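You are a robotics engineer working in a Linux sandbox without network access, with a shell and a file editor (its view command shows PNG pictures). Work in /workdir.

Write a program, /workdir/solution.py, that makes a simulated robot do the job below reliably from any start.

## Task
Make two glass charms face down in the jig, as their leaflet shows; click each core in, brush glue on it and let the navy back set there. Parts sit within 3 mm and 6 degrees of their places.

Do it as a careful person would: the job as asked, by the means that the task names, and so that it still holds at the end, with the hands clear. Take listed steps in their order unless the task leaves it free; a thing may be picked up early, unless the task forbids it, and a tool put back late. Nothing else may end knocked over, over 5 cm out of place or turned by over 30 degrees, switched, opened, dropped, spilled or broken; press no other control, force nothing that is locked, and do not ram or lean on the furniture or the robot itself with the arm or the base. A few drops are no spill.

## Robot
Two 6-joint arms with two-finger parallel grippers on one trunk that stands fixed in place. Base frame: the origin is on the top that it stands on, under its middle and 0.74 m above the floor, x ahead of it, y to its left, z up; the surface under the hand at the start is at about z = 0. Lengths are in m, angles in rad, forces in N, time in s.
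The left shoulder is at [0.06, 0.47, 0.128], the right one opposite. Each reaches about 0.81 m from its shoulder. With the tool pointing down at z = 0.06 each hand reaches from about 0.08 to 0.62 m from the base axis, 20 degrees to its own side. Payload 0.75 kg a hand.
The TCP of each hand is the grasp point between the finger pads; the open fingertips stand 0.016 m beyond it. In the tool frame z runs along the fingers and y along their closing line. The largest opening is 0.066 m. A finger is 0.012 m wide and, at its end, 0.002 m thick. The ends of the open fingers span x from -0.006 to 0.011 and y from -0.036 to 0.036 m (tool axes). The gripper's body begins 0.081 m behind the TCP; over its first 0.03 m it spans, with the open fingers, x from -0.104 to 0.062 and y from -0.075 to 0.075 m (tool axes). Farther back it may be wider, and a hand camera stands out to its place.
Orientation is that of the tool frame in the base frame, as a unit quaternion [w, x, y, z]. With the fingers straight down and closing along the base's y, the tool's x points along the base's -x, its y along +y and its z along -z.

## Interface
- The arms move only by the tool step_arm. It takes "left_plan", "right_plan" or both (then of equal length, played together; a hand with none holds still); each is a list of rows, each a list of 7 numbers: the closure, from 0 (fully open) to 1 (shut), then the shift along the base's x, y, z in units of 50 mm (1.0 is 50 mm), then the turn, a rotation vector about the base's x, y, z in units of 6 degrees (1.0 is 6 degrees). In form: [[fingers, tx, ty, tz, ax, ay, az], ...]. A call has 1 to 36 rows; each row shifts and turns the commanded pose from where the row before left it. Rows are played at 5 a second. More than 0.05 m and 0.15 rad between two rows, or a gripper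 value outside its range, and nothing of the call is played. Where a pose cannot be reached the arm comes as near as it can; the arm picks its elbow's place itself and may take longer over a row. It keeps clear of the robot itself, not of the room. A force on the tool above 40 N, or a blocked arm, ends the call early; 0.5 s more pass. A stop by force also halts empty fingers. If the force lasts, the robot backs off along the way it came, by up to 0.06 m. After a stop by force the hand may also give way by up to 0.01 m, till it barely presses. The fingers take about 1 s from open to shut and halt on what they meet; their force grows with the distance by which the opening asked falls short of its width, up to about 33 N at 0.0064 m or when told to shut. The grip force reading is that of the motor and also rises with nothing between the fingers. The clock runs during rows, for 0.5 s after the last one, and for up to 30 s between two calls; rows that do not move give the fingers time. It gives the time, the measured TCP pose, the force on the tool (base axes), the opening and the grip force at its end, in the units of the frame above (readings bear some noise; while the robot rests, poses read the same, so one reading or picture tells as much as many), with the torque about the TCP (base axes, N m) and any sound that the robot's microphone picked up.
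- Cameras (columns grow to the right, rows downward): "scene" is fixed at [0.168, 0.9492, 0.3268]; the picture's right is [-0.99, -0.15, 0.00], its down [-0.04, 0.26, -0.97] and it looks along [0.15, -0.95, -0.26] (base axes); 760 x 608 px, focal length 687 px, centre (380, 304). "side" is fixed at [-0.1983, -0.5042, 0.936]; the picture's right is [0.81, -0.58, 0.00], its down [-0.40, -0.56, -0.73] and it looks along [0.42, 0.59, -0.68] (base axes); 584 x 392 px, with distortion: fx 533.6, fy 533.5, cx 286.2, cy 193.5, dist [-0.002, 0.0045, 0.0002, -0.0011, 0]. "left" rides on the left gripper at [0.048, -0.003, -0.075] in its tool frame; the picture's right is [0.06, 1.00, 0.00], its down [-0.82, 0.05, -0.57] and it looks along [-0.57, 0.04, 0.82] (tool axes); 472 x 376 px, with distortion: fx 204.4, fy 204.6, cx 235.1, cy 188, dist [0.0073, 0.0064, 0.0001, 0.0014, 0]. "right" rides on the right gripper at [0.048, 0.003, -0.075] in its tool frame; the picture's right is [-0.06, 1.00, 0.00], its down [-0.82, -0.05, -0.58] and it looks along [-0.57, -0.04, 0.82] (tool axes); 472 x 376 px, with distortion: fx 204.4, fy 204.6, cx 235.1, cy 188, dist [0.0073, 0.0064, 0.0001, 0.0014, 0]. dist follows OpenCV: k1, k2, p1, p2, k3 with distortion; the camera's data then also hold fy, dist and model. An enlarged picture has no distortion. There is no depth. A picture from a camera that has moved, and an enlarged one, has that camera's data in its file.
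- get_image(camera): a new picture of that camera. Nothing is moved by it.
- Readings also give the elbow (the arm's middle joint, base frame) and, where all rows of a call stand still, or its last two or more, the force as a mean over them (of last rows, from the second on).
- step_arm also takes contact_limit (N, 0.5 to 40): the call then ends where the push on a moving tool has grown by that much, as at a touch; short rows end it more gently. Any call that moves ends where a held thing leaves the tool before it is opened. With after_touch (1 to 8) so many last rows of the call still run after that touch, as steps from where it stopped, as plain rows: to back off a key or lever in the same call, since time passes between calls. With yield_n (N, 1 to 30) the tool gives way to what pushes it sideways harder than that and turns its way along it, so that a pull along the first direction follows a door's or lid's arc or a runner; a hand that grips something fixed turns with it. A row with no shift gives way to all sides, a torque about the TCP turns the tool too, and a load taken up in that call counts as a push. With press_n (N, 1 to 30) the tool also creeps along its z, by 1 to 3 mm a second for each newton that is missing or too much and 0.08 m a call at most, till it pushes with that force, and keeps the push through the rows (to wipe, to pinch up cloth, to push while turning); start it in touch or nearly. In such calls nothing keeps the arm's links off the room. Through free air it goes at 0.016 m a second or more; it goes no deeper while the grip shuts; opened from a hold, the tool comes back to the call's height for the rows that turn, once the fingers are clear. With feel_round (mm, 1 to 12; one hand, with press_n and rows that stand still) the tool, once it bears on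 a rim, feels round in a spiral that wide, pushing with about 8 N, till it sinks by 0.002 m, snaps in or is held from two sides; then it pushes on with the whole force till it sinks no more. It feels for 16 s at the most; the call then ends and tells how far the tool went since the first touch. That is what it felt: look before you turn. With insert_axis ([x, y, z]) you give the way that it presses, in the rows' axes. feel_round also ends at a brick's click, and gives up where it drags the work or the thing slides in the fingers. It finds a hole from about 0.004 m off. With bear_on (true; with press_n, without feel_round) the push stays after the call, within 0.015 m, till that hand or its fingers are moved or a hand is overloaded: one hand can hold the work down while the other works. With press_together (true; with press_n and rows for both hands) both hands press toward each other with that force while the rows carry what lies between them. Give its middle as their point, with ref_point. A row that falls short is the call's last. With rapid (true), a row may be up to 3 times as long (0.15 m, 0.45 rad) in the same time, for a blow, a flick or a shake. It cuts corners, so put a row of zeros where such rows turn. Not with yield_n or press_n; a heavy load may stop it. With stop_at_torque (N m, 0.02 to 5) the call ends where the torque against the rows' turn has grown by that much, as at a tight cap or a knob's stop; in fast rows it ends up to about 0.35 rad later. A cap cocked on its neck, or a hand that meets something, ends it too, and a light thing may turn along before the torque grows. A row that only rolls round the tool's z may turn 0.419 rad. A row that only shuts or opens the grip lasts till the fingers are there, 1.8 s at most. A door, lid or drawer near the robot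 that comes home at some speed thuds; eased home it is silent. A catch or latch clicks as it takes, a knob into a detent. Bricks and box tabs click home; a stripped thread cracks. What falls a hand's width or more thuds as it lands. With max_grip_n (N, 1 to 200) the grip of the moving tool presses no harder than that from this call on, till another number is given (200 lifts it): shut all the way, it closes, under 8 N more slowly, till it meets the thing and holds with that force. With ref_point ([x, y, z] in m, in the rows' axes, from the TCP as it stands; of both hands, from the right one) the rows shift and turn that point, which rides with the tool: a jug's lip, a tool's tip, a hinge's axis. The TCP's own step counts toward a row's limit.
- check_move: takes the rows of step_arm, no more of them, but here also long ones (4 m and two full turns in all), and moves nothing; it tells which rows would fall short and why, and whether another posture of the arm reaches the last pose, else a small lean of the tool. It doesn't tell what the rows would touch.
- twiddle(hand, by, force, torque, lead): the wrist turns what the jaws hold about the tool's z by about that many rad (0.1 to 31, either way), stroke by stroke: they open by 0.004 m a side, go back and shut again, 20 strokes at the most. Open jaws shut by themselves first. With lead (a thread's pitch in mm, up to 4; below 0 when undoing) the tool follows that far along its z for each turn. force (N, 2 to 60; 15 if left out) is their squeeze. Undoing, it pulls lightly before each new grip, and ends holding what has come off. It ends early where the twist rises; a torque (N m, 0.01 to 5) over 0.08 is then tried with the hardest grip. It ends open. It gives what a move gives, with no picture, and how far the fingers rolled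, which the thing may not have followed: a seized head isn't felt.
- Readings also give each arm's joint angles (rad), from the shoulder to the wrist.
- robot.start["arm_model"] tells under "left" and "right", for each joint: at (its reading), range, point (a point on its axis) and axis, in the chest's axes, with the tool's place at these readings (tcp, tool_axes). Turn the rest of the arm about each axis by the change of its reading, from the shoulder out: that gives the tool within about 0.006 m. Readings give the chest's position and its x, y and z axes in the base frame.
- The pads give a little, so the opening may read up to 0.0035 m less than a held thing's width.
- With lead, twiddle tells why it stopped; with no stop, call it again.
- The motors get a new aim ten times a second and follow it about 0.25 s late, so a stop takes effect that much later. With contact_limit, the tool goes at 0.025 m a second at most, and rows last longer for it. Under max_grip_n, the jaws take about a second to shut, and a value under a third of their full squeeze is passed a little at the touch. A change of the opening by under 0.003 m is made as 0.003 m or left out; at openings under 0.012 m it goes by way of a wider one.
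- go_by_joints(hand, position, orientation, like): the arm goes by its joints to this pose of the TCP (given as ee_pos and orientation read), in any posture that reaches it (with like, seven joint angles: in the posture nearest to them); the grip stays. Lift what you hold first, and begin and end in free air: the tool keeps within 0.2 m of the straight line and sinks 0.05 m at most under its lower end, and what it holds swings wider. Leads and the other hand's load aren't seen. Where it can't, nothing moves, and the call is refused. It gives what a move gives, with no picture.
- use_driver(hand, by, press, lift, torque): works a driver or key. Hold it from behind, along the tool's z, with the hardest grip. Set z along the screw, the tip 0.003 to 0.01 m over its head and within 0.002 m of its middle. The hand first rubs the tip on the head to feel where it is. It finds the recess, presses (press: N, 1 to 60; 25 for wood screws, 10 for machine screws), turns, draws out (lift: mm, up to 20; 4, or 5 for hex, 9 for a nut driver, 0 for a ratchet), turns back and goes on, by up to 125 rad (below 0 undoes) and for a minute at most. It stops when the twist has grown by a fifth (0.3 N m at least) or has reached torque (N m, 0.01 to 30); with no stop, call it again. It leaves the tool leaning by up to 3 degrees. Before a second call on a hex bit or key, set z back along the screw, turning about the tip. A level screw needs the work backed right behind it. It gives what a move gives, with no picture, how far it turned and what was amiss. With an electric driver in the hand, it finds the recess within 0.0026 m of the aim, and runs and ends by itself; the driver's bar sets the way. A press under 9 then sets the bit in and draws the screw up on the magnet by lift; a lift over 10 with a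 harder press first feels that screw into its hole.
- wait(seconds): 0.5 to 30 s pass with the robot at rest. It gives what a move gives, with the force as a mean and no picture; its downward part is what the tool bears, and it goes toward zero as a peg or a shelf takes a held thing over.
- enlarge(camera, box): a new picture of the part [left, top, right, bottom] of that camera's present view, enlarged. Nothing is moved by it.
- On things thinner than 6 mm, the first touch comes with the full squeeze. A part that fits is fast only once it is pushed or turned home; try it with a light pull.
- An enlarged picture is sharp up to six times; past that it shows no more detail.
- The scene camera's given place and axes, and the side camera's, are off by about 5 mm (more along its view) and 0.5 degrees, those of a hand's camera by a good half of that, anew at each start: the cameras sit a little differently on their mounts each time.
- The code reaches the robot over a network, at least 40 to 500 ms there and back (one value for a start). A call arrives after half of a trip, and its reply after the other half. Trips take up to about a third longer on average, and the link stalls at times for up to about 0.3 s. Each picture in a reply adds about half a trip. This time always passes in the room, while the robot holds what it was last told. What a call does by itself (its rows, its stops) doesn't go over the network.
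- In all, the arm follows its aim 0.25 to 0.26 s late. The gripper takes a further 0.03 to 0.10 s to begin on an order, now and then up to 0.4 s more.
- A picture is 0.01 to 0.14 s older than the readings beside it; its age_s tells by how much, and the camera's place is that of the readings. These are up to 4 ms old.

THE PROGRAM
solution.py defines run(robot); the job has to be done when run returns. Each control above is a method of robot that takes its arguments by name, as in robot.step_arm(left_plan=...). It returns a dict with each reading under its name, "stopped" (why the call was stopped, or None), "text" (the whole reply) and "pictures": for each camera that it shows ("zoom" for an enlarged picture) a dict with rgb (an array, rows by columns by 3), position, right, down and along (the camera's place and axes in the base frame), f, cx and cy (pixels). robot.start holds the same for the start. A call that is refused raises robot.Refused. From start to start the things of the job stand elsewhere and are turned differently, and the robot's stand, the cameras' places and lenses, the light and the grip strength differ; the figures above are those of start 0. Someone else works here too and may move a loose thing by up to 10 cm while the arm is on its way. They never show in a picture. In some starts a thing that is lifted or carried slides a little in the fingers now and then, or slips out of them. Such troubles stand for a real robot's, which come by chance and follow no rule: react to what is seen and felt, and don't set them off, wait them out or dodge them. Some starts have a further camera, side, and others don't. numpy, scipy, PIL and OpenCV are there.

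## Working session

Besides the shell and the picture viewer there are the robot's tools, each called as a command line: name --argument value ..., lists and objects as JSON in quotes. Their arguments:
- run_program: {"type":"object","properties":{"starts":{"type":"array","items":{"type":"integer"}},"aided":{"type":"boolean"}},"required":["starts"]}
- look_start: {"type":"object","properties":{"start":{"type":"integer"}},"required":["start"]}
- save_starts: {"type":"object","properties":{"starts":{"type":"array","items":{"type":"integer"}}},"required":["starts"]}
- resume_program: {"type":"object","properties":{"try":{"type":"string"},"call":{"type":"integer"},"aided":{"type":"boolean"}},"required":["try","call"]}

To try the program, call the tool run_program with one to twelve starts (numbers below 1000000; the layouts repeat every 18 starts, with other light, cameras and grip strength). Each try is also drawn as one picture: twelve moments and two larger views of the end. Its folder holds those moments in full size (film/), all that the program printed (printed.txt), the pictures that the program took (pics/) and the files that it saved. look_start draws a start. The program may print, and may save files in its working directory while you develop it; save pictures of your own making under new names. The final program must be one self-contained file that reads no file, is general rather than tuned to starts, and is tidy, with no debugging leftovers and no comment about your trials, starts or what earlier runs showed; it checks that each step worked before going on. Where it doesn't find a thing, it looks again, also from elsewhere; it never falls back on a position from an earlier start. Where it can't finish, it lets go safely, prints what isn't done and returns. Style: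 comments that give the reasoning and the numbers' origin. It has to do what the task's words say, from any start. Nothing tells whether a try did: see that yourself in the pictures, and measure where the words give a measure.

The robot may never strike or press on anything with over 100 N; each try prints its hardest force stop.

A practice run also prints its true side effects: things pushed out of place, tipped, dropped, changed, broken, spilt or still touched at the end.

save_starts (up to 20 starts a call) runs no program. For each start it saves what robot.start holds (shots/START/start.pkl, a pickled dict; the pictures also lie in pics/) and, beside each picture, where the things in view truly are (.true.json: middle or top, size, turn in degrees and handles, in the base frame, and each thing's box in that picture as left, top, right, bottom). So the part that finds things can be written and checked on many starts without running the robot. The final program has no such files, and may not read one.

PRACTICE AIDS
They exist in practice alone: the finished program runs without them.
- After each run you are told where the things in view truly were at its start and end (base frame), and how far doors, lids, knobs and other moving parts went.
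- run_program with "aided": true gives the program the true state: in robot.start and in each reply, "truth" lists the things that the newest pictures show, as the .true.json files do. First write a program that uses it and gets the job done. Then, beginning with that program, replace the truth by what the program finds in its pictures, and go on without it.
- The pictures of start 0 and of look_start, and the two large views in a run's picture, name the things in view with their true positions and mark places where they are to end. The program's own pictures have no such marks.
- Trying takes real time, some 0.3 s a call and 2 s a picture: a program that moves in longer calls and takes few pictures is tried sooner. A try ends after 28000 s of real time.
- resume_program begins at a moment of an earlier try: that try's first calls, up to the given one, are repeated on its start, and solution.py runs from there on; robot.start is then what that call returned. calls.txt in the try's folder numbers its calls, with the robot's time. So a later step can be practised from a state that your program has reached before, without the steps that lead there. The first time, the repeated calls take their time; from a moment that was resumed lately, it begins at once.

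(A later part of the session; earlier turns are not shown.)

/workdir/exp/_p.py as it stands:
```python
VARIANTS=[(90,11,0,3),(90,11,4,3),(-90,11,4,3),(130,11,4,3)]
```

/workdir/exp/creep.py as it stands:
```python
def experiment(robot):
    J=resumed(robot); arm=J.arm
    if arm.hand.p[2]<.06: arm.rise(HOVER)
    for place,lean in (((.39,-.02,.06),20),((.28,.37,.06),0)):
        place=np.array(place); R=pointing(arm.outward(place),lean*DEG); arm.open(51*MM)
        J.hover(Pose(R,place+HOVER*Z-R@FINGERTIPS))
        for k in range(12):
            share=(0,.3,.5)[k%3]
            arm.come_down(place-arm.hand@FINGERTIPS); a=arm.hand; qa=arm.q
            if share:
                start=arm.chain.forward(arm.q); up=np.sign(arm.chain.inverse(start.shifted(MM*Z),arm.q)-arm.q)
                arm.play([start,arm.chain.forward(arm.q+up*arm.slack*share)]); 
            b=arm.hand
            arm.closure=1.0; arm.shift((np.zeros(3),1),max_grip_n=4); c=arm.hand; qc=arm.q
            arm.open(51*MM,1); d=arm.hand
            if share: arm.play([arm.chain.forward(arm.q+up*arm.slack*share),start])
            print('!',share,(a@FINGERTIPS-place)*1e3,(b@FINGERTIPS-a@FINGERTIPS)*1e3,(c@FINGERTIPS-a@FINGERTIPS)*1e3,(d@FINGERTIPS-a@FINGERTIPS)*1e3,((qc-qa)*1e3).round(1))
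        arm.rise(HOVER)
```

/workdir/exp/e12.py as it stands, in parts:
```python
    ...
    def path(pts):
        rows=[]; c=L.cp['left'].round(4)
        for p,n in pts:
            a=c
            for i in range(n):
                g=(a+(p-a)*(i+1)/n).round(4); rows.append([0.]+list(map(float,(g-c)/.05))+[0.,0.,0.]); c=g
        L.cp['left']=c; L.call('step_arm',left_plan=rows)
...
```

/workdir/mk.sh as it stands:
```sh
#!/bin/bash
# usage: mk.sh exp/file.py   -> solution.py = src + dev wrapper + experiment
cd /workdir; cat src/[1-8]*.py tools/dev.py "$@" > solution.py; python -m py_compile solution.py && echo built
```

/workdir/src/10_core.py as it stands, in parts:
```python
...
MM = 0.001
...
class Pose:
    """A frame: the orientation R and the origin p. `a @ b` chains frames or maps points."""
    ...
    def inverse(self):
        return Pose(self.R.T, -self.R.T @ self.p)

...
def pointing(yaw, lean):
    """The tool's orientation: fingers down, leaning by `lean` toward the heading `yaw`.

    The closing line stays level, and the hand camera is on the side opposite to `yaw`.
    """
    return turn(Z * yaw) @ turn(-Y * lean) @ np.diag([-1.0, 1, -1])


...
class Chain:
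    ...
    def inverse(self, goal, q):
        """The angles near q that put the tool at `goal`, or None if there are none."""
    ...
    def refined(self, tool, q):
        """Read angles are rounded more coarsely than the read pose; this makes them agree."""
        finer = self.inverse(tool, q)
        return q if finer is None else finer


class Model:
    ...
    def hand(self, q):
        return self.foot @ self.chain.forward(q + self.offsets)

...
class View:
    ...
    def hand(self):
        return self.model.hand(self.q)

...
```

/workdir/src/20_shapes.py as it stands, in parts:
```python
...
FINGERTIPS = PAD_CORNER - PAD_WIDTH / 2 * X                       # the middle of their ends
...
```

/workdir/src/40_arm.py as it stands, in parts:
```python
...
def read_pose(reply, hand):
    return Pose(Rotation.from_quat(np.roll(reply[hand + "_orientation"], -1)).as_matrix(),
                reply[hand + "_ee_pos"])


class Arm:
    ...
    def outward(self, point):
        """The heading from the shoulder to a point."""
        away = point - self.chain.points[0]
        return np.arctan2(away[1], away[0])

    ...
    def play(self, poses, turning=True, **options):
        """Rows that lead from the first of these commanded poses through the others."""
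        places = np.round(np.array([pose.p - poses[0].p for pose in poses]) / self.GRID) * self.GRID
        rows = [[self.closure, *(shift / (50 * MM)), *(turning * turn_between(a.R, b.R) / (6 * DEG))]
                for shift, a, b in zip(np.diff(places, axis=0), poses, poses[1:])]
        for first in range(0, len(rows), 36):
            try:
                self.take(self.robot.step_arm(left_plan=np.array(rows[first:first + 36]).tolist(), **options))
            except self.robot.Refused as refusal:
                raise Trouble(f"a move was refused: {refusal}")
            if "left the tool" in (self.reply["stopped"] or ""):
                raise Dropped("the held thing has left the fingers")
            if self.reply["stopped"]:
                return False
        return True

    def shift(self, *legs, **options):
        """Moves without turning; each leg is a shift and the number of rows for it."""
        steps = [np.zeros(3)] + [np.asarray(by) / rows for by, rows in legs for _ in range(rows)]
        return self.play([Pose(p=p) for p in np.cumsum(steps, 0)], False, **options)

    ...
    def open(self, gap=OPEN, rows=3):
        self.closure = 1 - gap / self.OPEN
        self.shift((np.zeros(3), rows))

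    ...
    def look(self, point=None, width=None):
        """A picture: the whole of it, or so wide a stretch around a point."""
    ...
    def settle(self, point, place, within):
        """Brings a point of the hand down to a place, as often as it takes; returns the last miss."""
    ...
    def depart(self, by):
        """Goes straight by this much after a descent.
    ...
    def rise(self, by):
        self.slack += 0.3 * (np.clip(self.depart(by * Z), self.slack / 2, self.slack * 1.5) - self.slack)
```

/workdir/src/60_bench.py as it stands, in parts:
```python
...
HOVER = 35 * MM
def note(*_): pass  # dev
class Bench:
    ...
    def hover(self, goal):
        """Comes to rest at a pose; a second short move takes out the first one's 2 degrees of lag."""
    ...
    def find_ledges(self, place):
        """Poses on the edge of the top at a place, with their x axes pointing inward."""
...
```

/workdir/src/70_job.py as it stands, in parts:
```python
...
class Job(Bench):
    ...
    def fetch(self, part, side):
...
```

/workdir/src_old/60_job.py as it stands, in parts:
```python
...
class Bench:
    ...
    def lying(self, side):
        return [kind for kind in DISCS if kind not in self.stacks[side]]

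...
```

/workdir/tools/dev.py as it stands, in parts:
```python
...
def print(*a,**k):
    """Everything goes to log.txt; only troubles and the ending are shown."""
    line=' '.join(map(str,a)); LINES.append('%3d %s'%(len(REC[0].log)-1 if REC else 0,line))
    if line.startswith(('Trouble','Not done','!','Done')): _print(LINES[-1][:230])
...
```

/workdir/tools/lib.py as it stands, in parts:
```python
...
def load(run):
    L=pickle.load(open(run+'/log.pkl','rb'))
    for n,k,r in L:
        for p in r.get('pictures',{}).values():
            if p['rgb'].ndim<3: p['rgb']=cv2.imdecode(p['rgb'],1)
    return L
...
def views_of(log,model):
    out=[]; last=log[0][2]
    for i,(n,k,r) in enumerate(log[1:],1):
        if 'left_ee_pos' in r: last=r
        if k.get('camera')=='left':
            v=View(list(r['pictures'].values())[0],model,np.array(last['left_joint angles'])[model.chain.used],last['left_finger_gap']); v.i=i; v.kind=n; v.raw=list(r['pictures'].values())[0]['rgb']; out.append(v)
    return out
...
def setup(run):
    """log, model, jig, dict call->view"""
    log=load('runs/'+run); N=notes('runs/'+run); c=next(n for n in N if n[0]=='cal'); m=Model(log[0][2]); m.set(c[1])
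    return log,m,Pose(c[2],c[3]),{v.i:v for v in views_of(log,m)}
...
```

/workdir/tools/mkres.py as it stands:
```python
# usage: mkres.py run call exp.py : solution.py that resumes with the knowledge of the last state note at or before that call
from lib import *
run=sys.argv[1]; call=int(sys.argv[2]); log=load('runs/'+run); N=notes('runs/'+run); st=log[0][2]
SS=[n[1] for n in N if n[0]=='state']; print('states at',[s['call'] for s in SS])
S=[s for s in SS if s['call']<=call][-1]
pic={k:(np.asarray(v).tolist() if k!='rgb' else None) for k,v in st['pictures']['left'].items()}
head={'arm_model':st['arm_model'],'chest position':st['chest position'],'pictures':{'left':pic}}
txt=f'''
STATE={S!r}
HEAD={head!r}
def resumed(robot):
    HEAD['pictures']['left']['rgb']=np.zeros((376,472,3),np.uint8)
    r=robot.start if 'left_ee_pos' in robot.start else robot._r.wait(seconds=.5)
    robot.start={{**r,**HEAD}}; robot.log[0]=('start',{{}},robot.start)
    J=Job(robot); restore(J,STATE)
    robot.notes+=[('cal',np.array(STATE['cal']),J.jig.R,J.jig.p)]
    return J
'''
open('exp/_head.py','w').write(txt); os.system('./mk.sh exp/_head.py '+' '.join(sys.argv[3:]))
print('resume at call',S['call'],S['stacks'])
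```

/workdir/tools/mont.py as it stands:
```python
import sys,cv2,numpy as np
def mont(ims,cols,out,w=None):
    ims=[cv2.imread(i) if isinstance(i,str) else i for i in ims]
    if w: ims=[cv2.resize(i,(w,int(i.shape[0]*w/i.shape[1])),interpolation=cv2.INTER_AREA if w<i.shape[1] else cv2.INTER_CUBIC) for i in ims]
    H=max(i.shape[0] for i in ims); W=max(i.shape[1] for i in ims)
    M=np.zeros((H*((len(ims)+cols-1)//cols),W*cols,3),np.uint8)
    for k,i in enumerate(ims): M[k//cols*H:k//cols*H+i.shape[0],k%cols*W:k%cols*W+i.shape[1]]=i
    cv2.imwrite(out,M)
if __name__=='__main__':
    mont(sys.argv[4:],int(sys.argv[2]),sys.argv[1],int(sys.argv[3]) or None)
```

run_program --starts '[18,19,20,21,22,23,24,25,26,27,28,29]' --aided true

```text
start 18: the program ran to its end; ended at 678 s after 299 calls; force stops 0; side effects: none; picture: runs/055_start18/film.png
truly, at the start (base frame, m): brass bezel middle [0.447, 0.153, 0.004], turned 99.0 degrees; glass cabochon middle [0.224, 0.382, 0.018], turned -82.0 degrees; picture disc middle [0.313, 0.324, 0.019], turned -82.0 degrees; navy card back middle [0.384, 0.333, 0.019], turned -82.0 degrees; brass bezel middle [0.192, 0.097, 0.004], turned 159.0 degrees; glass cabochon middle [0.33, -0.083, 0.018], turned -93.0 degrees; picture disc middle [0.413, -0.017, 0.019], turned -93.0 degrees; navy card back middle [0.485, -0.02, 0.019], turned -93.0 degrees; inked core middle [0.303, 0.393, 0.02], turned -82.0 degrees; inked core middle [0.41, -0.087, 0.02], turned -93.0 degrees; album page middle [0.425, -0.463, 0.017], turned -90.0 degrees; album page middle [0.425, -0.551, 0.017], turned -90.0 degrees; album front cover middle [0.425, -0.375, 0.018], turned -90.0 degrees; page board middle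 [0.425, -0.375, 0.008], turned -90.0 degrees; nut board middle [0.295, -0.525, 0.004], turned -90.0 degrees; album back cover middle [0.285, -0.375, 0.012], turned -90.0 degrees
truly, at the end (base frame, m): brass bezel middle [0.344, 0.2, 0.024], turned -90.0 degrees; glass cabochon middle [0.335, 0.2, 0.02], turned -90.0 degrees; picture disc middle [0.39, 0.162, 0.007], turned -168.0 degrees; navy card back middle [0.384, 0.333, 0.019], turned -82.0 degrees; brass bezel middle [0.345, 0.12, 0.024], turned -91.0 degrees; glass cabochon middle [0.335, 0.12, 0.02], turned -90.0 degrees; picture disc middle [0.411, -0.019, 0.019], turned -92.0 degrees; navy card back middle [0.483, -0.021, 0.019], turned -92.0 degrees; inked core middle [0.303, 0.393, 0.02], turned -82.0 degrees; inked core middle [0.409, -0.089, 0.02], turned -92.0 degrees; album page middle [0.425, -0.463, 0.017], turned -90.0 degrees; album page middle [0.425, -0.551, 0.017], turned -90.0 degrees; album front cover middle [0.425, -0.375, 0.018], turned -90.0 degrees; page board middle [0.425, -0.375, 0.008], turned -90.0 degrees; nut board middle [0.295, -0.525, 0.004], turned -90.0 degrees; album back cover middle [0.285, -0.375, 0.012], turned -90.0 degrees
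163 Trouble: the held thing has left the fingers.
168 Trouble: the left picture isn't in the bezel.
265 Trouble: the left picture isn't where it was.
297 Not done, because there is no room to slide a disc: laying the left picture, laying the right picture, laying the left core, clicking the left core in, laying the right core, clicking the right core in, gluing the left core, g
299 ! time 678

start 19: the program ran to its end; ended at 1068 s after 381 calls; force stops 0; side effects: none; picture: runs/055_start19/film.png
truly, at the start (base frame, m): brass bezel middle [0.409, 0.14, 0.004], turned -16.0 degrees; glass cabochon middle [0.272, 0.449, 0.018], turned -118.0 degrees; picture disc middle [0.31, 0.35, 0.019], turned -118.0 degrees; navy card back middle [0.374, 0.316, 0.019], turned -118.0 degrees; brass bezel middle [0.167, -0.104, 0.004], turned -29.0 degrees; glass cabochon middle [0.283, -0.077, 0.018], turned -89.0 degrees; picture disc middle [0.361, -0.005, 0.019], turned -89.0 degrees; navy card back middle [0.433, -0.004, 0.019], turned -89.0 degrees; inked core middle [0.343, 0.411, 0.02], turned -118.0 degrees; inked core middle [0.363, -0.075, 0.02], turned -89.0 degrees; album page middle [0.375, -0.463, 0.017], turned -90.0 degrees; album page middle [0.375, -0.551, 0.017], turned -90.0 degrees; album front cover middle [0.375, -0.375, 0.018], turned -90.0 degrees; album leaflet middle [0.559, -0.375, 0.133], turned -90.0 degrees; page board middle [0.375, -0.375, 0.008], turned -90.0 degrees; nut board middle [0.245, -0.525, 0.004], turned -90.0 degrees
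truly, at the end (base frame, m): brass bezel middle [0.294, 0.199, 0.024], turned -91.0 degrees; glass cabochon middle [0.285, 0.2, 0.02], turned -92.0 degrees; picture disc middle [0.285, 0.199, 0.024], turned -91.0 degrees; navy card back middle [0.285, 0.2, 0.028], turned -91.0 degrees; brass bezel middle [0.295, 0.12, 0.024], turned -90.0 degrees; glass cabochon middle [0.285, 0.12, 0.02], turned -90.0 degrees; picture disc middle [0.285, 0.12, 0.024], turned -91.0 degrees; navy card back middle [0.286, 0.12, 0.028], turned -89.0 degrees; inked core middle [0.285, 0.199, 0.026], turned -94.0 degrees; inked core middle [0.285, 0.12, 0.026], turned -89.0 degrees; album page middle [0.375, -0.463, 0.017], turned -90.0 degrees; album page middle [0.375, -0.551, 0.017], turned -90.0 degrees; album front cover middle [0.375, -0.375, 0.018], turned -90.0 degrees; album leaflet middle [0.559, -0.375, 0.133], turned -90.0 degrees; page board middle [0.375, -0.375, 0.008], turned -90.0 degrees; nut board middle [0.245, -0.525, 0.004], turned -90.0 degrees
381 Done: both charms are made.
381 ! time 976

start 20: the program ran to its end; ended at 1047 s after 372 calls; force stops 0; side effects: none; picture: runs/055_start20/film.png
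truly, at the start (base frame, m): brass bezel middle [0.177, 0.315, 0.006], turned 99.0 degrees; glass cabochon middle [0.215, 0.418, 0.018], turned -83.0 degrees; picture disc middle [0.304, 0.359, 0.019], turned -83.0 degrees; navy card back middle [0.375, 0.368, 0.019], turned -83.0 degrees; brass bezel middle [0.2, 0.001, 0.004], turned 162.0 degrees; glass cabochon middle [0.304, -0.028, 0.018], turned -93.0 degrees; picture disc middle [0.387, 0.038, 0.019], turned -93.0 degrees; navy card back middle [0.459, 0.035, 0.019], turned -93.0 degrees; inked core middle [0.295, 0.428, 0.02], turned -83.0 degrees; inked core middle [0.384, -0.032, 0.02], turned -93.0 degrees; album page middle [0.425, -0.501, 0.017], turned -90.0 degrees; album page middle [0.425, -0.413, 0.017], turned -90.0 degrees; nut board middle [0.295, -0.475, 0.004], turned -90.0 degrees; album front cover middle [0.425, -0.325, 0.018], turned -90.0 degrees; page board middle [0.425, -0.325, 0.008], turned -90.0 degrees; sample charm middle [0.368, 0.438, 0.014], turned -83.0 degrees
truly, at the end (base frame, m): brass bezel middle [0.344, 0.25, 0.024], turned -90.0 degrees; glass cabochon middle [0.335, 0.25, 0.02], turned -89.0 degrees; picture disc middle [0.335, 0.25, 0.024], turned -89.0 degrees; navy card back middle [0.335, 0.25, 0.028], turned -90.0 degrees; brass bezel middle [0.344, 0.17, 0.024], turned -90.0 degrees; glass cabochon middle [0.335, 0.169, 0.02], turned -91.0 degrees; picture disc middle [0.334, 0.17, 0.024], turned -89.0 degrees; navy card back middle [0.334, 0.17, 0.028], turned -90.0 degrees; inked core middle [0.335, 0.25, 0.026], turned -89.0 degrees; inked core middle [0.334, 0.17, 0.026], turned -91.0 degrees; album page middle [0.425, -0.501, 0.017], turned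 -90.0 degrees; album page middle [0.425, -0.413, 0.017], turned -90.0 degrees; nut board middle [0.295, -0.475, 0.004], turned -90.0 degrees; album front cover middle [0.425, -0.325, 0.018], turned -90.0 degrees; left layer board middle [0.294, 0.393, 0.009], turned -83.0 degrees; page board middle [0.425, -0.325, 0.008], turned -90.0 degrees
372 Done: both charms are made.
372 ! time 954

start 21: the program ran to its end; ended at 1141 s after 406 calls; force stops 0; side effects: none; picture: runs/055_start21/film.png
truly, at the start (base frame, m): brass bezel middle [0.108, 0.164, 0.004], turned -178.0 degrees; glass cabochon middle [0.207, 0.392, 0.018], turned -69.0 degrees; picture disc middle [0.307, 0.355, 0.019], turned -69.0 degrees; navy card back middle [0.374, 0.381, 0.019], turned -69.0 degrees; brass bezel middle [0.411, 0.147, 0.004], turned -1.0 degrees; glass cabochon middle [0.235, -0.088, 0.018], turned -74.0 degrees; picture disc middle [0.293, 0.002, 0.019], turned -74.0 degrees; navy card back middle [0.362, 0.021, 0.019], turned -74.0 degrees; inked core middle [0.281, 0.421, 0.02], turned -69.0 degrees; inked core middle [0.312, -0.066, 0.02], turned -74.0 degrees; album page middle [0.375, -0.463, 0.017], turned -90.0 degrees; album page middle [0.375, -0.551, 0.017], turned -90.0 degrees; album front cover middle [0.375, -0.375, 0.018], turned -90.0 degrees; album leaflet middle [0.559, -0.375, 0.133], turned -90.0 degrees; page board middle [0.375, -0.375, 0.008], turned -90.0 degrees; sample charm middle [0.35, 0.447, 0.014], turned -69.0 degrees
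truly, at the end (base frame, m): brass bezel middle [0.294, 0.2, 0.024], turned -90.0 degrees; glass cabochon middle [0.285, 0.2, 0.02], turned -92.0 degrees; picture disc middle [0.285, 0.2, 0.024], turned -91.0 degrees; navy card back middle [0.284, 0.2, 0.028], turned -91.0 degrees; brass bezel middle [0.294, 0.12, 0.024], turned -92.0 degrees; glass cabochon middle [0.285, 0.121, 0.02], turned -90.0 degrees; picture disc middle [0.284, 0.121, 0.024], turned -91.0 degrees; navy card back middle [0.285, 0.12, 0.028], turned -90.0 degrees; inked core middle [0.285, 0.2, 0.026], turned -91.0 degrees; inked core middle [0.284, 0.12, 0.026], turned -89.0 degrees; album page middle [0.375, -0.463, 0.017], turned -90.0 degrees; album page middle [0.375, -0.551, 0.017], turned -90.0 degrees; album front cover middle [0.375, -0.375, 0.018], turned -90.0 degrees; album leaflet middle [0.559, -0.375, 0.133], turned -90.0 degrees; page board middle [0.375, -0.375, 0.008], turned -90.0 degrees; nut board middle [0.245, -0.525, 0.004], turned -90.0 degrees
 91 Trouble: the right bezel lies askew.
406 Done: both charms are made.
406 ! time 1049

start 22: the program ran to its end; ended at 1209 s after 385 calls; force stops 0; side effects: none; picture: runs/055_start22/film.png
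truly, at the start (base frame, m): brass bezel middle [0.219, 0.258, 0.006], turned 138.0 degrees; glass cabochon middle [0.237, 0.388, 0.018], turned -72.0 degrees; picture disc middle [0.335, 0.345, 0.019], turned -72.0 degrees; navy card back middle [0.403, 0.367, 0.019], turned -72.0 degrees; brass bezel middle [0.441, 0.119, 0.004], turned -45.0 degrees; glass cabochon middle [0.311, -0.063, 0.018], turned -89.0 degrees; picture disc middle [0.39, 0.009, 0.019], turned -89.0 degrees; navy card back middle [0.462, 0.01, 0.019], turned -89.0 degrees; inked core middle [0.314, 0.412, 0.02], turned -72.0 degrees; inked core middle [0.391, -0.061, 0.02], turned -89.0 degrees; album page middle [0.425, -0.463, 0.017], turned -90.0 degrees; album page middle [0.425, -0.551, 0.017], turned -90.0 degrees; album front cover middle [0.425, -0.375, 0.018], turned -90.0 degrees; page board middle [0.425, -0.375, 0.008], turned -90.0 degrees; nut board middle [0.295, -0.525, 0.004], turned -90.0 degrees; sample charm middle [0.384, 0.434, 0.014], turned -72.0 degrees
truly, at the end (base frame, m): brass bezel middle [0.345, 0.2, 0.024], turned -87.0 degrees; glass cabochon middle [0.335, 0.2, 0.02], turned -90.0 degrees; picture disc middle [0.335, 0.2, 0.024], turned -90.0 degrees; navy card back middle [0.334, 0.199, 0.028], turned -89.0 degrees; brass bezel middle [0.344, 0.12, 0.024], turned -90.0 degrees; glass cabochon middle [0.335, 0.12, 0.02], turned -90.0 degrees; picture disc middle [0.334, 0.12, 0.024], turned -91.0 degrees; navy card back middle [0.335, 0.12, 0.028], turned -90.0 degrees; inked core middle [0.335, 0.2, 0.026], turned -89.0 degrees; inked core middle [0.335, 0.12, 0.026], turned -91.0 degrees; album page middle [0.425, -0.463, 0.017], turned -90.0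 degrees; album page middle [0.425, -0.551, 0.017], turned -90.0 degrees; album front cover middle [0.425, -0.375, 0.018], turned -90.0 degrees; page board middle [0.425, -0.375, 0.008], turned -90.0 degrees; nut board middle [0.295, -0.525, 0.004], turned -90.0 degrees; album back cover middle [0.285, -0.375, 0.012], turned -90.0 degrees
385 Done: both charms are made.
385 ! time 1117

start 23: the program ran to its end; ended at 1129 s after 388 calls; force stops 0; side effects: none; picture: runs/055_start23/film.png
truly, at the start (base frame, m): brass bezel middle [0.169, 0.304, 0.008], turned 74.0 degrees; glass cabochon middle [0.226, 0.405, 0.018], turned -103.0 degrees; picture disc middle [0.288, 0.319, 0.019], turned -103.0 degrees; navy card back middle [0.358, 0.302, 0.019], turned -103.0 degrees; brass bezel middle [0.387, 0.141, 0.004], turned -44.0 degrees; glass cabochon middle [0.229, -0.065, 0.018], turned -96.0 degrees; picture disc middle [0.316, -0.003, 0.019], turned -96.0 degrees; navy card back middle [0.387, -0.011, 0.019], turned -96.0 degrees; inked core middle [0.304, 0.387, 0.02], turned -103.0 degrees; inked core middle [0.309, -0.073, 0.02], turned -96.0 degrees; album page middle [0.375, -0.463, 0.017], turned -90.0 degrees; album page middle [0.375, -0.551, 0.017], turned -90.0 degrees; album front cover middle [0.375, -0.375, 0.018], turned -90.0 degrees; album leaflet middle [0.559, -0.375, 0.133], turned -90.0 degrees; page board middle [0.375, -0.375, 0.008], turned -90.0 degrees; sample charm middle [0.376, 0.37, 0.014], turned -103.0 degrees
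truly, at the end (base frame, m): brass bezel middle [0.294, 0.201, 0.024], turned -89.0 degrees; glass cabochon middle [0.284, 0.201, 0.02], turned -91.0 degrees; picture disc middle [0.285, 0.201, 0.024], turned -91.0 degrees; navy card back middle [0.284, 0.201, 0.028], turned -91.0 degrees; brass bezel middle [0.294, 0.12, 0.024], turned -90.0 degrees; glass cabochon middle [0.284, 0.12, 0.02], turned -85.0 degrees; picture disc middle [0.284, 0.12, 0.024], turned -90.0 degrees; navy card back middle [0.285, 0.121, 0.028], turned -88.0 degrees; inked core middle [0.285, 0.201, 0.026], turned -91.0 degrees; inked core middle [0.284, 0.12, 0.026], turned -89.0 degrees; album page middle [0.375, -0.463, 0.017], turned -90.0 degrees; album page middle [0.375, -0.551, 0.017], turned -90.0 degrees; album front cover middle [0.375, -0.375, 0.018], turned -90.0 degrees; album leaflet middle [0.559, -0.375, 0.133], turned -90.0 degrees; page board middle [0.375, -0.375, 0.008], turned -90.0 degrees; left layer board middle [0.291, 0.354, 0.009], turned -103.0 degrees
184 Trouble: the jig isn't seen clearly.
187 Trouble: the jig isn't seen clearly.
190 Trouble: the jig isn't seen clearly.
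388 Done: both charms are made.
388 ! time 1037

start 24: the program ran to its end; ended at 1068 s after 381 calls; force stops 0; side effects: none; picture: runs/055_start24/film.png
truly, at the start (base frame, m): brass bezel middle [0.405, 0.185, 0.004], turned -65.0 degrees; glass cabochon middle [0.187, 0.374, 0.018], turned -88.0 degrees; picture disc middle [0.269, 0.307, 0.019], turned -88.0 degrees; navy card back middle [0.341, 0.309, 0.019], turned -88.0 degrees; brass bezel middle [0.379, -0.065, 0.008], turned -175.0 degrees; glass cabochon middle [0.18, -0.086, 0.018], turned -80.0 degrees; picture disc middle [0.247, -0.004, 0.019], turned -80.0 degrees; navy card back middle [0.318, 0.009, 0.019], turned -80.0 degrees; inked core middle [0.267, 0.377, 0.02], turned -88.0 degrees; inked core middle [0.259, -0.073, 0.02], turned -80.0 degrees; album page middle [0.375, -0.463, 0.017], turned -90.0 degrees; album page middle [0.375, -0.551, 0.017], turned -90.0 degrees; album front cover middle [0.375, -0.375, 0.018], turned -90.0 degrees; album leaflet middle [0.559, -0.375, 0.133], turned -90.0 degrees; page board middle [0.375, -0.375, 0.008], turned -90.0 degrees; nut board middle [0.245, -0.525, 0.004], turned -90.0 degrees
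truly, at the end (base frame, m): brass bezel middle [0.295, 0.2, 0.024], turned -92.0 degrees; glass cabochon middle [0.285, 0.201, 0.02], turned -91.0 degrees; picture disc middle [0.285, 0.2, 0.024], turned -91.0 degrees; navy card back middle [0.286, 0.2, 0.028], turned -91.0 degrees; brass bezel middle [0.294, 0.12, 0.024], turned -89.0 degrees; glass cabochon middle [0.284, 0.12, 0.02], turned -89.0 degrees; picture disc middle [0.284, 0.12, 0.024], turned -89.0 degrees; navy card back middle [0.285, 0.121, 0.028], turned -88.0 degrees; inked core middle [0.285, 0.2, 0.026], turned -91.0 degrees; inked core middle [0.284, 0.12, 0.026], turned -89.0 degrees; album page middle [0.375, -0.463, 0.017], turned -90.0 degrees; album page middle [0.375, -0.551, 0.017], turned -90.0 degrees; album front cover middle [0.375, -0.375, 0.018], turned -90.0 degrees; album leaflet middle [0.559, -0.375, 0.133], turned -90.0 degrees; page board middle [0.375, -0.375, 0.008], turned -90.0 degrees; left layer board middle [0.263, 0.342, 0.009], turned -88.0 degrees
381 Done: both charms are made.
381 ! time 977

start 25: the program ran to its end; ended at 1304 s after 502 calls; force stops 0; side effects: none; picture: runs/055_start25/film.png
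truly, at the start (base frame, m): brass bezel middle [0.403, 0.253, 0.004], turned -39.0 degrees; glass cabochon middle [0.202, 0.436, 0.018], turned -87.0 degrees; picture disc middle [0.285, 0.37, 0.019], turned -87.0 degrees; navy card back middle [0.357, 0.373, 0.019], turned -87.0 degrees; brass bezel middle [0.284, -0.033, 0.012], turned 48.0 degrees; glass cabochon middle [0.194, -0.042, 0.018], turned -109.0 degrees; picture disc middle [0.292, -0.002, 0.019], turned -109.0 degrees; navy card back middle [0.361, -0.026, 0.019], turned -109.0 degrees; inked core middle [0.282, 0.44, 0.02], turned -87.0 degrees; inked core middle [0.27, -0.068, 0.02], turned -109.0 degrees; album page middle [0.375, -0.463, 0.017], turned -90.0 degrees; album page middle [0.375, -0.551, 0.017], turned -90.0 degrees; album front cover middle [0.375, -0.375, 0.018], turned -90.0 degrees; album leaflet middle [0.559, -0.375, 0.133], turned -90.0 degrees; page board middle [0.375, -0.375, 0.008], turned -90.0 degrees; nut board middle [0.245, -0.525, 0.004], turned -90.0 degrees
truly, at the end (base frame, m): brass bezel middle [0.293, 0.201, 0.024], turned -85.0 degrees; glass cabochon middle [0.284, 0.2, 0.02], turned -82.0 degrees; picture disc middle [0.284, 0.2, 0.024], turned -31.0 degrees; navy card back middle [0.284, 0.201, 0.028], turned -92.0 degrees; brass bezel middle [0.294, 0.12, 0.024], turned -90.0 degrees; glass cabochon middle [0.284, 0.121, 0.02], turned -85.0 degrees; picture disc middle [0.284, 0.12, 0.024], turned -97.0 degrees; navy card back middle [0.284, 0.121, 0.028], turned -88.0 degrees; inked core middle [0.284, 0.2, 0.026], turned -92.0 degrees; inked core middle [0.284, 0.12, 0.026], turned -88.0 degrees; album page middle [0.375, -0.463, 0.017],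 turned -90.0 degrees; album page middle [0.375, -0.551, 0.017], turned -90.0 degrees; album front cover middle [0.375, -0.375, 0.018], turned -90.0 degrees; album leaflet middle [0.559, -0.375, 0.133], turned -90.0 degrees; page board middle [0.375, -0.375, 0.008], turned -90.0 degrees; nut board middle [0.245, -0.525, 0.004], turned -90.0 degrees
194 Trouble: the held thing has left the fingers.
198 Trouble: the left picture isn't in the bezel.
212 Trouble: the held thing has left the fingers.
216 Trouble: the left picture isn't in the bezel.
272 Trouble: the held thing has left the fingers.
502 Done: both charms are made.
502 ! time 1213

start 26: the program ran to its end; ended at 1162 s after 414 calls; force stops 0; side effects: none; picture: runs/055_start26/film.png
truly, at the start (base frame, m): brass bezel middle [0.463, 0.216, 0.004], turned -27.0 degrees; glass cabochon middle [0.276, 0.457, 0.018], turned -111.0 degrees; picture disc middle [0.326, 0.363, 0.019], turned -111.0 degrees; navy card back middle [0.393, 0.337, 0.019], turned -111.0 degrees; brass bezel middle [0.267, 0.132, 0.004], turned -153.0 degrees; glass cabochon middle [0.228, -0.057, 0.018], turned -95.0 degrees; picture disc middle [0.314, 0.006, 0.019], turned -95.0 degrees; navy card back middle [0.386, 0.0, 0.019], turned -95.0 degrees; inked core middle [0.351, 0.428, 0.02], turned -111.0 degrees; inked core middle [0.308, -0.064, 0.02], turned -95.0 degrees; album page middle [0.425, -0.463, 0.017], turned -90.0 degrees; album page middle [0.425, -0.551, 0.017], turned -90.0 degrees; album front cover middle [0.425, -0.375, 0.018], turned -90.0 degrees; page board middle [0.425, -0.375, 0.008], turned -90.0 degrees; sample charm middle [0.42, 0.402, 0.014], turned -111.0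 degrees; nut board middle [0.295, -0.525, 0.004], turned -90.0 degrees
truly, at the end (base frame, m): brass bezel middle [0.344, 0.201, 0.024], turned -88.0 degrees; glass cabochon middle [0.334, 0.2, 0.02], turned -85.0 degrees; picture disc middle [0.334, 0.2, 0.024], turned -83.0 degrees; navy card back middle [0.334, 0.2, 0.028], turned -89.0 degrees; brass bezel middle [0.344, 0.12, 0.024], turned -92.0 degrees; glass cabochon middle [0.335, 0.12, 0.02], turned -90.0 degrees; picture disc middle [0.335, 0.12, 0.024], turned -89.0 degrees; navy card back middle [0.335, 0.121, 0.028], turned -90.0 degrees; inked core middle [0.334, 0.2, 0.026], turned -79.0 degrees; inked core middle [0.334, 0.12, 0.026], turned -90.0 degrees; album page middle [0.425, -0.463, 0.017], turned -90.0 degrees; album page middle [0.425, -0.551, 0.017], turned -90.0 degrees; album front cover middle [0.425, -0.375, 0.018], turned -90.0 degrees; page board middle [0.425, -0.375, 0.008], turned -90.0 degrees; nut board middle [0.295, -0.525, 0.004], turned -90.0 degrees; album back cover middle [0.285, -0.375, 0.012], turned -90.0 degrees
233 Trouble: the left core didn't lie right.
414 Done: both charms are made.
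414 ! time 1070

start 27: the program ran to its end; ended at 258 s after 134 calls; force stops 0; side effects: none; picture: runs/055_start27/film.png
truly, at the start (base frame, m): brass bezel middle [0.415, 0.097, 0.004], turned 91.0 degrees; glass cabochon middle [0.17, 0.351, 0.018], turned -77.0 degrees; picture disc middle [0.264, 0.3, 0.019], turned -77.0 degrees; navy card back middle [0.334, 0.316, 0.019], turned -77.0 degrees; brass bezel middle [0.2, 0.191, 0.004], turned 62.0 degrees; glass cabochon middle [0.235, -0.08, 0.018], turned -83.0 degrees; picture disc middle [0.306, -0.001, 0.019], turned -83.0 degrees; navy card back middle [0.378, 0.008, 0.019], turned -83.0 degrees; inked core middle [0.248, 0.369, 0.02], turned -77.0 degrees; inked core middle [0.315, -0.071, 0.02], turned -83.0 degrees; album page middle [0.375, -0.463, 0.017], turned -90.0 degrees; album page middle [0.375, -0.551, 0.017], turned -90.0 degrees; album front cover middle [0.375, -0.375, 0.018], turned -90.0 degrees; album leaflet middle [0.559, -0.375, 0.133], turned -90.0 degrees; page board middle [0.375, -0.375, 0.008], turned -90.0 degrees; nut board middle [0.245, -0.525, 0.004], turned -90.0 degrees
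truly, at the end (base frame, m): brass bezel middle [0.294, 0.121, 0.024], turned -89.0 degrees; glass cabochon middle [0.391, 0.113, 0.004], turned 39.0 degrees; picture disc middle [0.264, 0.3, 0.019], turned -77.0 degrees; navy card back middle [0.334, 0.316, 0.019], turned -77.0 degrees; brass bezel middle [0.295, 0.2, 0.024], turned -92.0 degrees; glass cabochon middle [0.235, -0.08, 0.018], turned -83.0 degrees; picture disc middle [0.306, -0.001, 0.019], turned -83.0 degrees; navy card back middle [0.378, 0.008, 0.019], turned -83.0 degrees; inked core middle [0.248, 0.369, 0.02], turned -77.0 degrees; inked core middle [0.315, -0.071, 0.02], turned -83.0 degrees; album page middle [0.375, -0.463, 0.017], turned -90.0 degrees; brush glue middle [0.379, -0.063, 0.068], turned -83.0 degrees; album page middle [0.375, -0.551, 0.017], turned -90.0 degrees; album front cover middle [0.375, -0.375, 0.018], turned -90.0 degrees; charm leaflet middle [0.584, 0.16, 0.133], turned -90.0 degrees; album leaflet middle [0.559, -0.375, 0.133], turned -90.0 degrees
102 Trouble: the held thing has left the fingers.
106 Trouble: the left glass isn't in the bezel.
132 Not done, because the left glass can't be taken where it lies: laying the left glass, laying the right glass, laying the left picture, laying the right picture, laying the left core, clicking the left core in, laying the right
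134 ! time 258

start 28: the program ran to its end; ended at 1375 s after 469 calls; force stops 0; side effects: none; picture: runs/055_start28/film.png
truly, at the start (base frame, m): brass bezel middle [0.408, 0.092, 0.004], turned -137.0 degrees; glass cabochon middle [0.212, 0.45, 0.018], turned -88.0 degrees; picture disc middle [0.294, 0.383, 0.019], turned -88.0 degrees; navy card back middle [0.366, 0.385, 0.019], turned -88.0 degrees; brass bezel middle [0.144, 0.102, 0.004], turned 92.0 degrees; glass cabochon middle [0.25, -0.08, 0.018], turned -90.0 degrees; picture disc middle [0.33, -0.01, 0.019], turned -90.0 degrees; navy card back middle [0.402, -0.01, 0.019], turned -90.0 degrees; inked core middle [0.292, 0.453, 0.02], turned -88.0 degrees; inked core middle [0.33, -0.08, 0.02], turned -90.0 degrees; brush glue middle [0.395, -0.08, 0.068], turned -90.0 degrees; right layer board middle [0.325, -0.045, 0.022], turned -90.0 degrees; sample charm middle [0.366, 0.455, 0.014], turned -88.0 degrees; left layer board middle [0.288, 0.418, 0.009], turned -88.0 degrees; spine strap middle [0.235, -0.199, 0.021], turned -90.0 degrees; album page middle [0.375, -0.199, 0.017], turned -90.0 degrees
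truly, at the end (base frame, m): brass bezel middle [0.294, 0.12, 0.024], turned -89.0 degrees; glass cabochon middle [0.284, 0.2, 0.02], turned -90.0 degrees; picture disc middle [0.285, 0.2, 0.024], turned -92.0 degrees; navy card back middle [0.285, 0.2, 0.028], turned -91.0 degrees; brass bezel middle [0.294, 0.2, 0.024], turned -89.0 degrees; glass cabochon middle [0.285, 0.119, 0.02], turned -89.0 degrees; picture disc middle [0.285, 0.12, 0.024], turned -90.0 degrees; navy card back middle [0.284, 0.12, 0.028], turned -88.0 degrees; inked core middle [0.285, 0.2, 0.026], turned -91.0 degrees; inked core middle [0.285, 0.12, 0.026], turned -89.0 degrees; album front cover middle [0.375, -0.375, 0.018], turned -90.0 degrees; album page middle [0.375, -0.463, 0.017], turned -90.0 degrees; page board middle [0.375, -0.375, 0.008], turned -90.0 degrees; album page middle [0.375, -0.287, 0.017], turned -90.0 degrees; album back cover middle [0.235, -0.375, 0.012], turned -90.0 degrees; left layer board middle [0.288, 0.418, 0.009], turned -88.0 degrees
 94 Trouble: the held thing has left the fingers.
 98 Trouble: the right bezel isn't down between the pins.
165 Trouble: the hand doesn't come to rest at its place.
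469 Done: both charms are made.
469 ! time 1282

start 29: the program ran to its end; ended at 1161 s after 388 calls; force stops 0; side effects: none; picture: runs/055_start29/film.png
truly, at the start (base frame, m): brass bezel middle [0.248, 0.277, 0.004], turned -47.0 degrees; glass cabochon middle [0.247, 0.465, 0.018], turned -100.0 degrees; picture disc middle [0.313, 0.382, 0.019], turned -100.0 degrees; navy card back middle [0.383, 0.369, 0.019], turned -100.0 degrees; brass bezel middle [0.385, 0.131, 0.004], turned 32.0 degrees; glass cabochon middle [0.241, -0.089, 0.018], turned -90.0 degrees; picture disc middle [0.321, -0.02, 0.019], turned -90.0 degrees; navy card back middle [0.393, -0.02, 0.019], turned -90.0 degrees; inked core middle [0.325, 0.451, 0.02], turned -100.0 degrees; inked core middle [0.321, -0.09, 0.02], turned -90.0 degrees; album page middle [0.375, -0.463, 0.017], turned -90.0 degrees; album page middle [0.375, -0.551, 0.017], turned -90.0 degrees; album front cover middle [0.375, -0.375, 0.018], turned -90.0 degrees; album leaflet middle [0.559, -0.375, 0.133], turned -90.0 degrees; page board middle [0.375, -0.375, 0.008], turned -90.0 degrees; sample charm middle [0.398, 0.437, 0.014], turned -100.0 degrees
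truly, at the end (base frame, m): brass bezel middle [0.294, 0.201, 0.024], turned -89.0 degrees; glass cabochon middle [0.285, 0.201, 0.02], turned -94.0 degrees; picture disc middle [0.285, 0.201, 0.024], turned -91.0 degrees; navy card back middle [0.285, 0.201, 0.028], turned -91.0 degrees; brass bezel middle [0.294, 0.12, 0.024], turned -90.0 degrees; glass cabochon middle [0.284, 0.121, 0.02], turned -90.0 degrees; picture disc middle [0.284, 0.12, 0.024], turned -90.0 degrees; navy card back middle [0.285, 0.12, 0.028], turned -89.0 degrees; inked core middle [0.285, 0.201, 0.026], turned -92.0 degrees; inked core middle [0.284, 0.12, 0.026], turned -89.0 degrees; album page middle [0.375, -0.463, 0.017], turned -90.0 degrees; album page middle [0.375, -0.551, 0.017], turned -90.0 degrees; album front cover middle [0.375, -0.375, 0.018], turned -90.0 degrees; album leaflet middle [0.559, -0.375, 0.133], turned -90.0 degrees; page board middle [0.375, -0.375, 0.008], turned -90.0 degrees; nut board middle [0.245, -0.525, 0.004], turned -90.0 degrees
388 Done: both charms are made.
388 ! time 1068
```

```bash
cd /workdir && sed -n '/^16[0-9]/,$p' runs/055_start18/log.txt | cut -c1-130 | head -70; echo; sed -n '/^ 9[0-9]/,$p' runs/055_start27/log.txt | cut -c1-130
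```

```text
162    held [-0.2  -0.19  0.12] -0.2 0.85
162    nest [0.08 0.18 0.49] 0.74 [-0.11 -0.14] 0.96
163 Trouble: the held thing has left the fingers.
168    nest [0.17 0.21 0.52] 0.87 [-0.06 -0.23] 0.93
168    in bezel 1.0 1.0
168 Trouble: the left picture isn't in the bezel.
172   examine picture [343.24 203.02  24.01] 1 0.97 [0.16 0.15 0.03 0.52]
184 board 1 [-0.04  0.14  0.  ] 0
184 board -1 [0.22 0.09 0.  ] 0
186   ring [397.13 161.95   3.  ] 0.79
190   examine picture [397.33 164.2    3.28] 23 1.0 [0.19 0.16 0.12 0.18]
192   table edge [-49. 236.   0.] -1 0.82
200   slide from [1.1  0.38 0.55] by [-431.33   71.53    0.  ] 0
201    slid [-1.13  1.98 -1.91] 0.0
202    slid [-1.86  1.78 -8.08] 0.3
203    slid [ 1.77  0.26 -8.03] -0.1
204    slid [ 1.8   1.96 -8.37] 0.1
205    slid [ 0.21 -0.68 -8.35] 0.1
206    slid [-0.38 -0.07 -8.2 ] 0.1
207    slid [-0.11 -0.57 -8.36] 0.1
208    slid [ 1.78  0.34 -8.43] 0.0
209    slid [ 4.93  1.73 -8.55] 0.0
210    slid [ 6.73  1.84 -8.28] 0.6
211    slid [ 0.9  -1.79 -8.33] 0.4
212    slid [ 0.04 -1.5  -8.58] -0.0
213    slid [-2.37 -1.78 -8.62] -0.2
214    slid [-1.61 -2.27 -8.43] -0.7
215    slid [-1.65 -3.17 -8.52] -0.9
216    slid [-3.25 -1.85 -8.41] 0.1
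217    slid [ 0.38 -1.   -8.39] 0.1
218    slid [ 1.53  0.57 -8.36] 0.1
219    slid [-0.99 -1.05 -8.34] -0.1
220    slid [-1.35 -2.18 -8.41] -0.1
221    slid [-1.27  0.25 -8.16] -0.2
222    slid [ 1.21 -1.5  -8.08] -0.2
223    slid [-0.31  0.36 -8.03] -0.2
224    slid [ 0.11 -0.94 -8.  ] 0.2
225    slid [-0.64 -0.14 -7.76] 0.1
226    slid [-0.44 -0.52 -7.91] -0.1
227    slid [ 0.24 -0.81 -7.86] -0.2
228    slid [-0.41 -0.45 -7.81] -0.2
229    slid [-0.26 -0.2  -7.86] -0.1
230    slid [ 0.32 -0.9  -7.58] 0.2
231    slid [-0.36 -0.57 -7.63] 0.1
232    slid [-0.85 -0.19 -7.48] 0.1
233    slid [ 0.47 -0.53 -7.35] -0.4
234    slid [ 1.27  0.97 -7.53] -0.5
235    slid [-0.8   1.3  -7.54] 0.2
236    slid [-0.8   1.1  -7.55] 0.2
237    slid [-1.87  0.46 -7.47] 0.2
238    slid [-0.16 -0.   -7.37] 0.1
239    slid [-4.64  0.89 -7.59] 0.2
240    slid [ 4.33  0.5  -7.69] -0.4
241    slid [-1.05  0.86 -7.61] -0.2
242    slid [ 0.33  0.37 -7.82] 0.4
243    slid [ 0.12  0.62 -7.63] -0.1
244    slid [-1.71 -0.15 -7.64] 0.0
245    slid [ 1.01 -0.84 -7.54] 0.0
246    slid [-0.23 -0.65 -7.64] 0.1
259 board 1 [0.19 0.05 0.  ] 0
259 board -1 [-0.36 -2.53  0.  ] 2
265 picture 1 [ 6.63 -2.87  0.07] 0.12 yaw 179 lean 0
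265 Trouble: the left picture isn't where it was.
270   examine picture [-28.76 234.77  12.24] 13 0.17 [0.08 0.09 0.01 0.02]
283 board 1 [-0.07  0.11  0.  ] 0
283 board -1 [-1.12  0.84 -0.  ] -2
285   ring [-55.53 295.69  11.  ] 0.19
287   ring [222.3 298.   20. ] 0.29
289   ring [192.9 187.5  20. ] 0.29
291   ring [232.1 383.3  11. ] 0.58

 92    inspect tab 1 0.96 TRUE bra(294,121 y-89 t0 z28)
 92    bezel at [ 0.61  0.75 -0.4 ] 0
 96 glass 1 [-1.43  0.7   1.48] 0.96 yaw -36 lean 0
 99    pick [-0.46 -0.04 -0.02]
102 Trouble: the held thing has left the fingers.
106    nest [ 0.02  0.44 -0.02] 0.87 [0.08 0.33] 0.91
106    in bezel 0.44 0.44
106 Trouble: the left glass isn't in the bezel.
110   examine glass [313.61 174.78  12.92] 26 0.33 [0.23 0.23 0.06 0.07]
122 board 1 [-0.53  0.48  0.  ] 0
122 board -1 [0.04 0.16 0.  ] 0
124   ring [292.52 111.31   3.  ] 0.7
128   examine glass [291.69 118.75   5.19] 2 0.82 [0.14 0.57 0.06 0.43]
128   ring [396.82 114.81   3.  ] 0.64
132   examine glass [397.66 114.9    1.26] 0 0.94 [-0.01 -0.    0.02  0.59]
132 Not done, because the left glass can't be taken where it lies: laying the left glass, laying the right glass, laying the left 
134 ! time 258
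```

```bash
cd /workdir && python - <<'E'
import sys; sys.path.insert(0,'tools')
from lib import *
for run,key,a in (('055_start18','picture',158),('055_start27','glass',95)):
    log=load('runs/'+run); last=None
    for i,(n,k,r) in enumerate(log):
        T=r.get('truth')
        if T and r.get('pictures') and i>a:
            s=' '.join('%s(%d,%d y%d t%d z%s)'%(t['name'][:7],round(t['centre'][0]*1e3),round(t['centre'][1]*1e3),t['yaw'],t['tilt'],np.round(np.array(t['foot_top_z'])*1e3)) for t in T if t['centre'][1]>.05 and t['name'].startswith(key))
            if s and s!=last: print(run,i,s); last=s
E
```

```text
055_start18 162 picture(358,176 y-89 t0 z[61. 63.])
055_start18 168 picture(388,161 y-170 t158 z[-1. 16.])
055_start18 249 picture(390,162 y-168 t160 z[-1. 15.])
055_start27 96 glass c(170,351 y-77 t0 z[14. 21.])
055_start27 106 glass c(391,113 y39 t180 z[0. 7.])
```

```bash
cd /workdir && cat > tools/drops.py <<'E'
from lib import *
# usage: drops.py runs... : each slip with the time since the grip, the move, the hand's place and how the part landed
held_time=0; lifts=0
for run in sys.argv[1:]:
    run=run.replace('runs/','')
    try: log,m,jig,V=setup(run)
    except Exception: continue
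    H=lambda r:m.hand(m.chain.refined(read_pose(r,'left'),np.array(r['left_joint angles'])[m.chain.used]))
    grip=None; prev=None; L=open('runs/'+run+'/log.txt').read().split('\n')
    for i,(n,k,r) in enumerate(log):
        if 'left_ee_pos' not in r: continue
        if 'max_grip_n' in k and r['left_finger_gap']>.01: grip=(i,r['time'],k['max_grip_n']); lifts+=1
        elif grip and 'left the tool' in (r.get('stopped') or ''):
            name=[l.split()[1:3] for l in L if l.split()[1:2] in(['bezel'],['glass'],['picture'],['core'],['back']) and l.split()[2] in('1','-1') and int(l.split()[0])<i][-1]
            key={'bezel':'brass','core':'inked','back':'navy'}.get(name[0],name[0]); p=H(r)@FINGERTIPS; out=''
            for n2,k2,r2 in log[i+1:i+30]:
                T=[t for t in r2.get('truth',[]) if t['name'].startswith(key) and r2.get('pictures') and np.linalg.norm((np.array(t['centre'])-p)[:2])<.16]
                if T: out=' '.join('(%d,%d z%d t%d)'%(*np.array(t['centre'])*1e3,t['tilt']) for t in T); break
            print(run[4:],i,*name,'F',grip[2],'after %.0f s'%(r['time']-grip[1]),r['stopped'][11:17],'of',len(k['left_plan']),'from',((H(prev)@FINGERTIPS)*1e3).round(),'to',(p*1e3).round(),'jig',(jig.p[:2]*1e3).round(),out)
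            held_time+=r['time']-grip[1]; grip=None
        elif grip and k.get('left_plan') and k['left_plan'][0][0]<1: held_time+=r['time']-grip[1]; grip=None
        prev=r
print(lifts,round(held_time))
E
python tools/drops.py runs/03[12]_* runs/047_* runs/052_* runs/055_* 2>&1 | cut -c1-210
```

```text
start7 52 bezel 1 F 12 after 3 s row 8  of 8 from [391. 243.   1.] to [392. 241.  35.] jig [280. 158.] (401,252 z4 t0)
start11 332 back 1 F 4 after 5 s row 7  of 7 from [395. 365.  52.] to [331. 195.  77.] jig [294. 157.] (359,267 z1 t0)
start4 107 glass 1 F 4 after 5 s row 6  of 9 from [240. 387.  56.] to [331. 269.  84.] jig [336. 160.] (302,323 z12 t0)
start1 168 picture 1 F 4 after 3 s row 8  of 8 from [309. 348.  16.] to [310. 348.  54.] jig [283. 159.] (327,350 z16 t23)
start10 127 bezel -1 F 12 after 5 s row 1  of 20 from [304. 108.  87.] to [306. 108.  87.] jig [277. 157.] (430,96 z4 t0) (294,199 z24 t0)
start11 152 picture 1 F 4 after 7 s row 5  of 20 from [315. 171.  69.] to [320. 173.  68.] jig [294. 156.] (306,171 z21 t27)
start16 458 back -1 F 4 after 5 s row 5  of 6 from [398. -21.  50.] to [336.  60.  80.] jig [284. 159.] (284,201 z28 t0) (374,21 z7 t20)
start18 163 picture 1 F 4 after 12 s row 4  of 20 from [366. 179.  60.] to [344. 208.  40.] jig [343. 163.] (388,161 z7 t158)
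start25 194 picture 1 F 4 after 6 s row 4  of 20 from [300. 174.  68.] to [303. 177.  69.] jig [280. 159.] (309,173 z21 t26)
start25 212 picture 1 F 4 after 4 s row 4  of 4 from [303. 172.  55.] to [310. 189.  75.] jig [280. 159.] (335,176 z8 t24)
start25 272 picture -1 F 4 after 2 s row 6  of 8 from [287.  -4.  18.] to [287.  -4.  37.] jig [280. 159.] (293,-2 z19 t0)
start27 102 glass 1 F 4 after 5 s row 7  of 7 from [176. 352.  57.] to [312. 178.  70.] jig [291. 161.] (391,113 z4 t180)
start28 94 bezel -1 F 12 after 6 s row 8  of 8 from [392.  93.  38.] to [312. 107.  82.] jig [277. 157.] (383,82 z4 t0) (294,200 z24 t0)
316 14240
```

```bash
cd /workdir && cat > exp/flip.py <<'E'
def experiment(robot):
    J=resumed(robot); arm=J.arm
    if arm.hand.p[2]<.06: arm.rise(HOVER)
    edge=J.find_ledges(np.zeros(3))[0]; inward=edge.R[:,0]
    def see(key,tag):
        arm.look(arm.hand@FINGERTIPS,.08); note('pic'); T=[t for t in robot.log[-1][2]['truth'] if key in t['name']]
        if not T: print('!',tag,'unseen'); return
        t=min(T,key=lambda t:np.linalg.norm(np.array(t['centre'])-arm.hand@FINGERTIPS))
        print('!',key,tag,'tilt',t['tilt'],'off',((np.array(t['centre'])-arm.hand@FINGERTIPS)*1e3).round(),'tip',(edge.inverse()@(arm.hand@FINGERTIPS)*1e3).round(),'gap %.1f'%(arm.gap*1e3))
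    for part,key in PARTS:
        side=1; J.fetch(part,side); mid=J.held[1]@(part.height/2*Z); see(key,'held')
        try:
            R=pointing(edge.yaw+np.pi,0); at=edge@(np.array([-12,0,10])*MM)
            J.hover(Pose(R,at+HOVER*Z-R@mid)); arm.settle(mid,at,np.ones(3)*1.5*MM)
            arm.shift((-15*MM*Z,10)); see(key,'down')
            arm.shift((-12*MM*Z+2*MM*inward,10)); see(key,'down2')
            arm.shift((-15*MM*inward,3),(60*MM*Z,3)); 
            R=pointing(edge.yaw,0); at=edge@(np.array([-24,0,9])*MM)
            J.hover(Pose(R,at+HOVER*Z-R@mid)); arm.settle(mid,at,np.ones(3)*1.5*MM); see(key,'turned')
            arm.depart(6*MM*inward)
            for x in range(-12,25,6):
                arm.shift((edge@(np.array([x,0,9])*MM)-arm.hand@mid,3))
                if x in(0,24): see(key,'in%d'%x)
            arm.rise(HOVER)
            stand=J.stand(part,side); R=pointing(arm.outward(stand.p),0)
            J.hover(Pose(R,stand.p+HOVER*Z-R@mid)); arm.settle(mid,stand.p+14*MM*Z,np.ones(3)*1.2*MM)
            arm.shift((-12*MM*Z,10)); see(key,'stand'); arm.open(45*MM,1); J.held=None; J.lying[part,side]=stand; arm.rise(HOVER); arm.open(); see(key,'end')
        except Trouble as t: print('!',t); J.held=None; arm.open(); arm.rise(HOVER)
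E
echo 'PARTS=[(PICTURE,"picture"),(GLASS,"glass"),(CORE,"inked"),(BACK,"navy")]' > exp/_p.py; python tools/mkres.py 055_start20 100 exp/_p.py exp/flip.py
```

```text
built
states at [38, 38, 70, 99, 122, 143, 164, 187, 209, 218, 242, 251, 287, 313, 323, 346, 368, 372]
resume at call 99 {1: 1, -1: 1}
```

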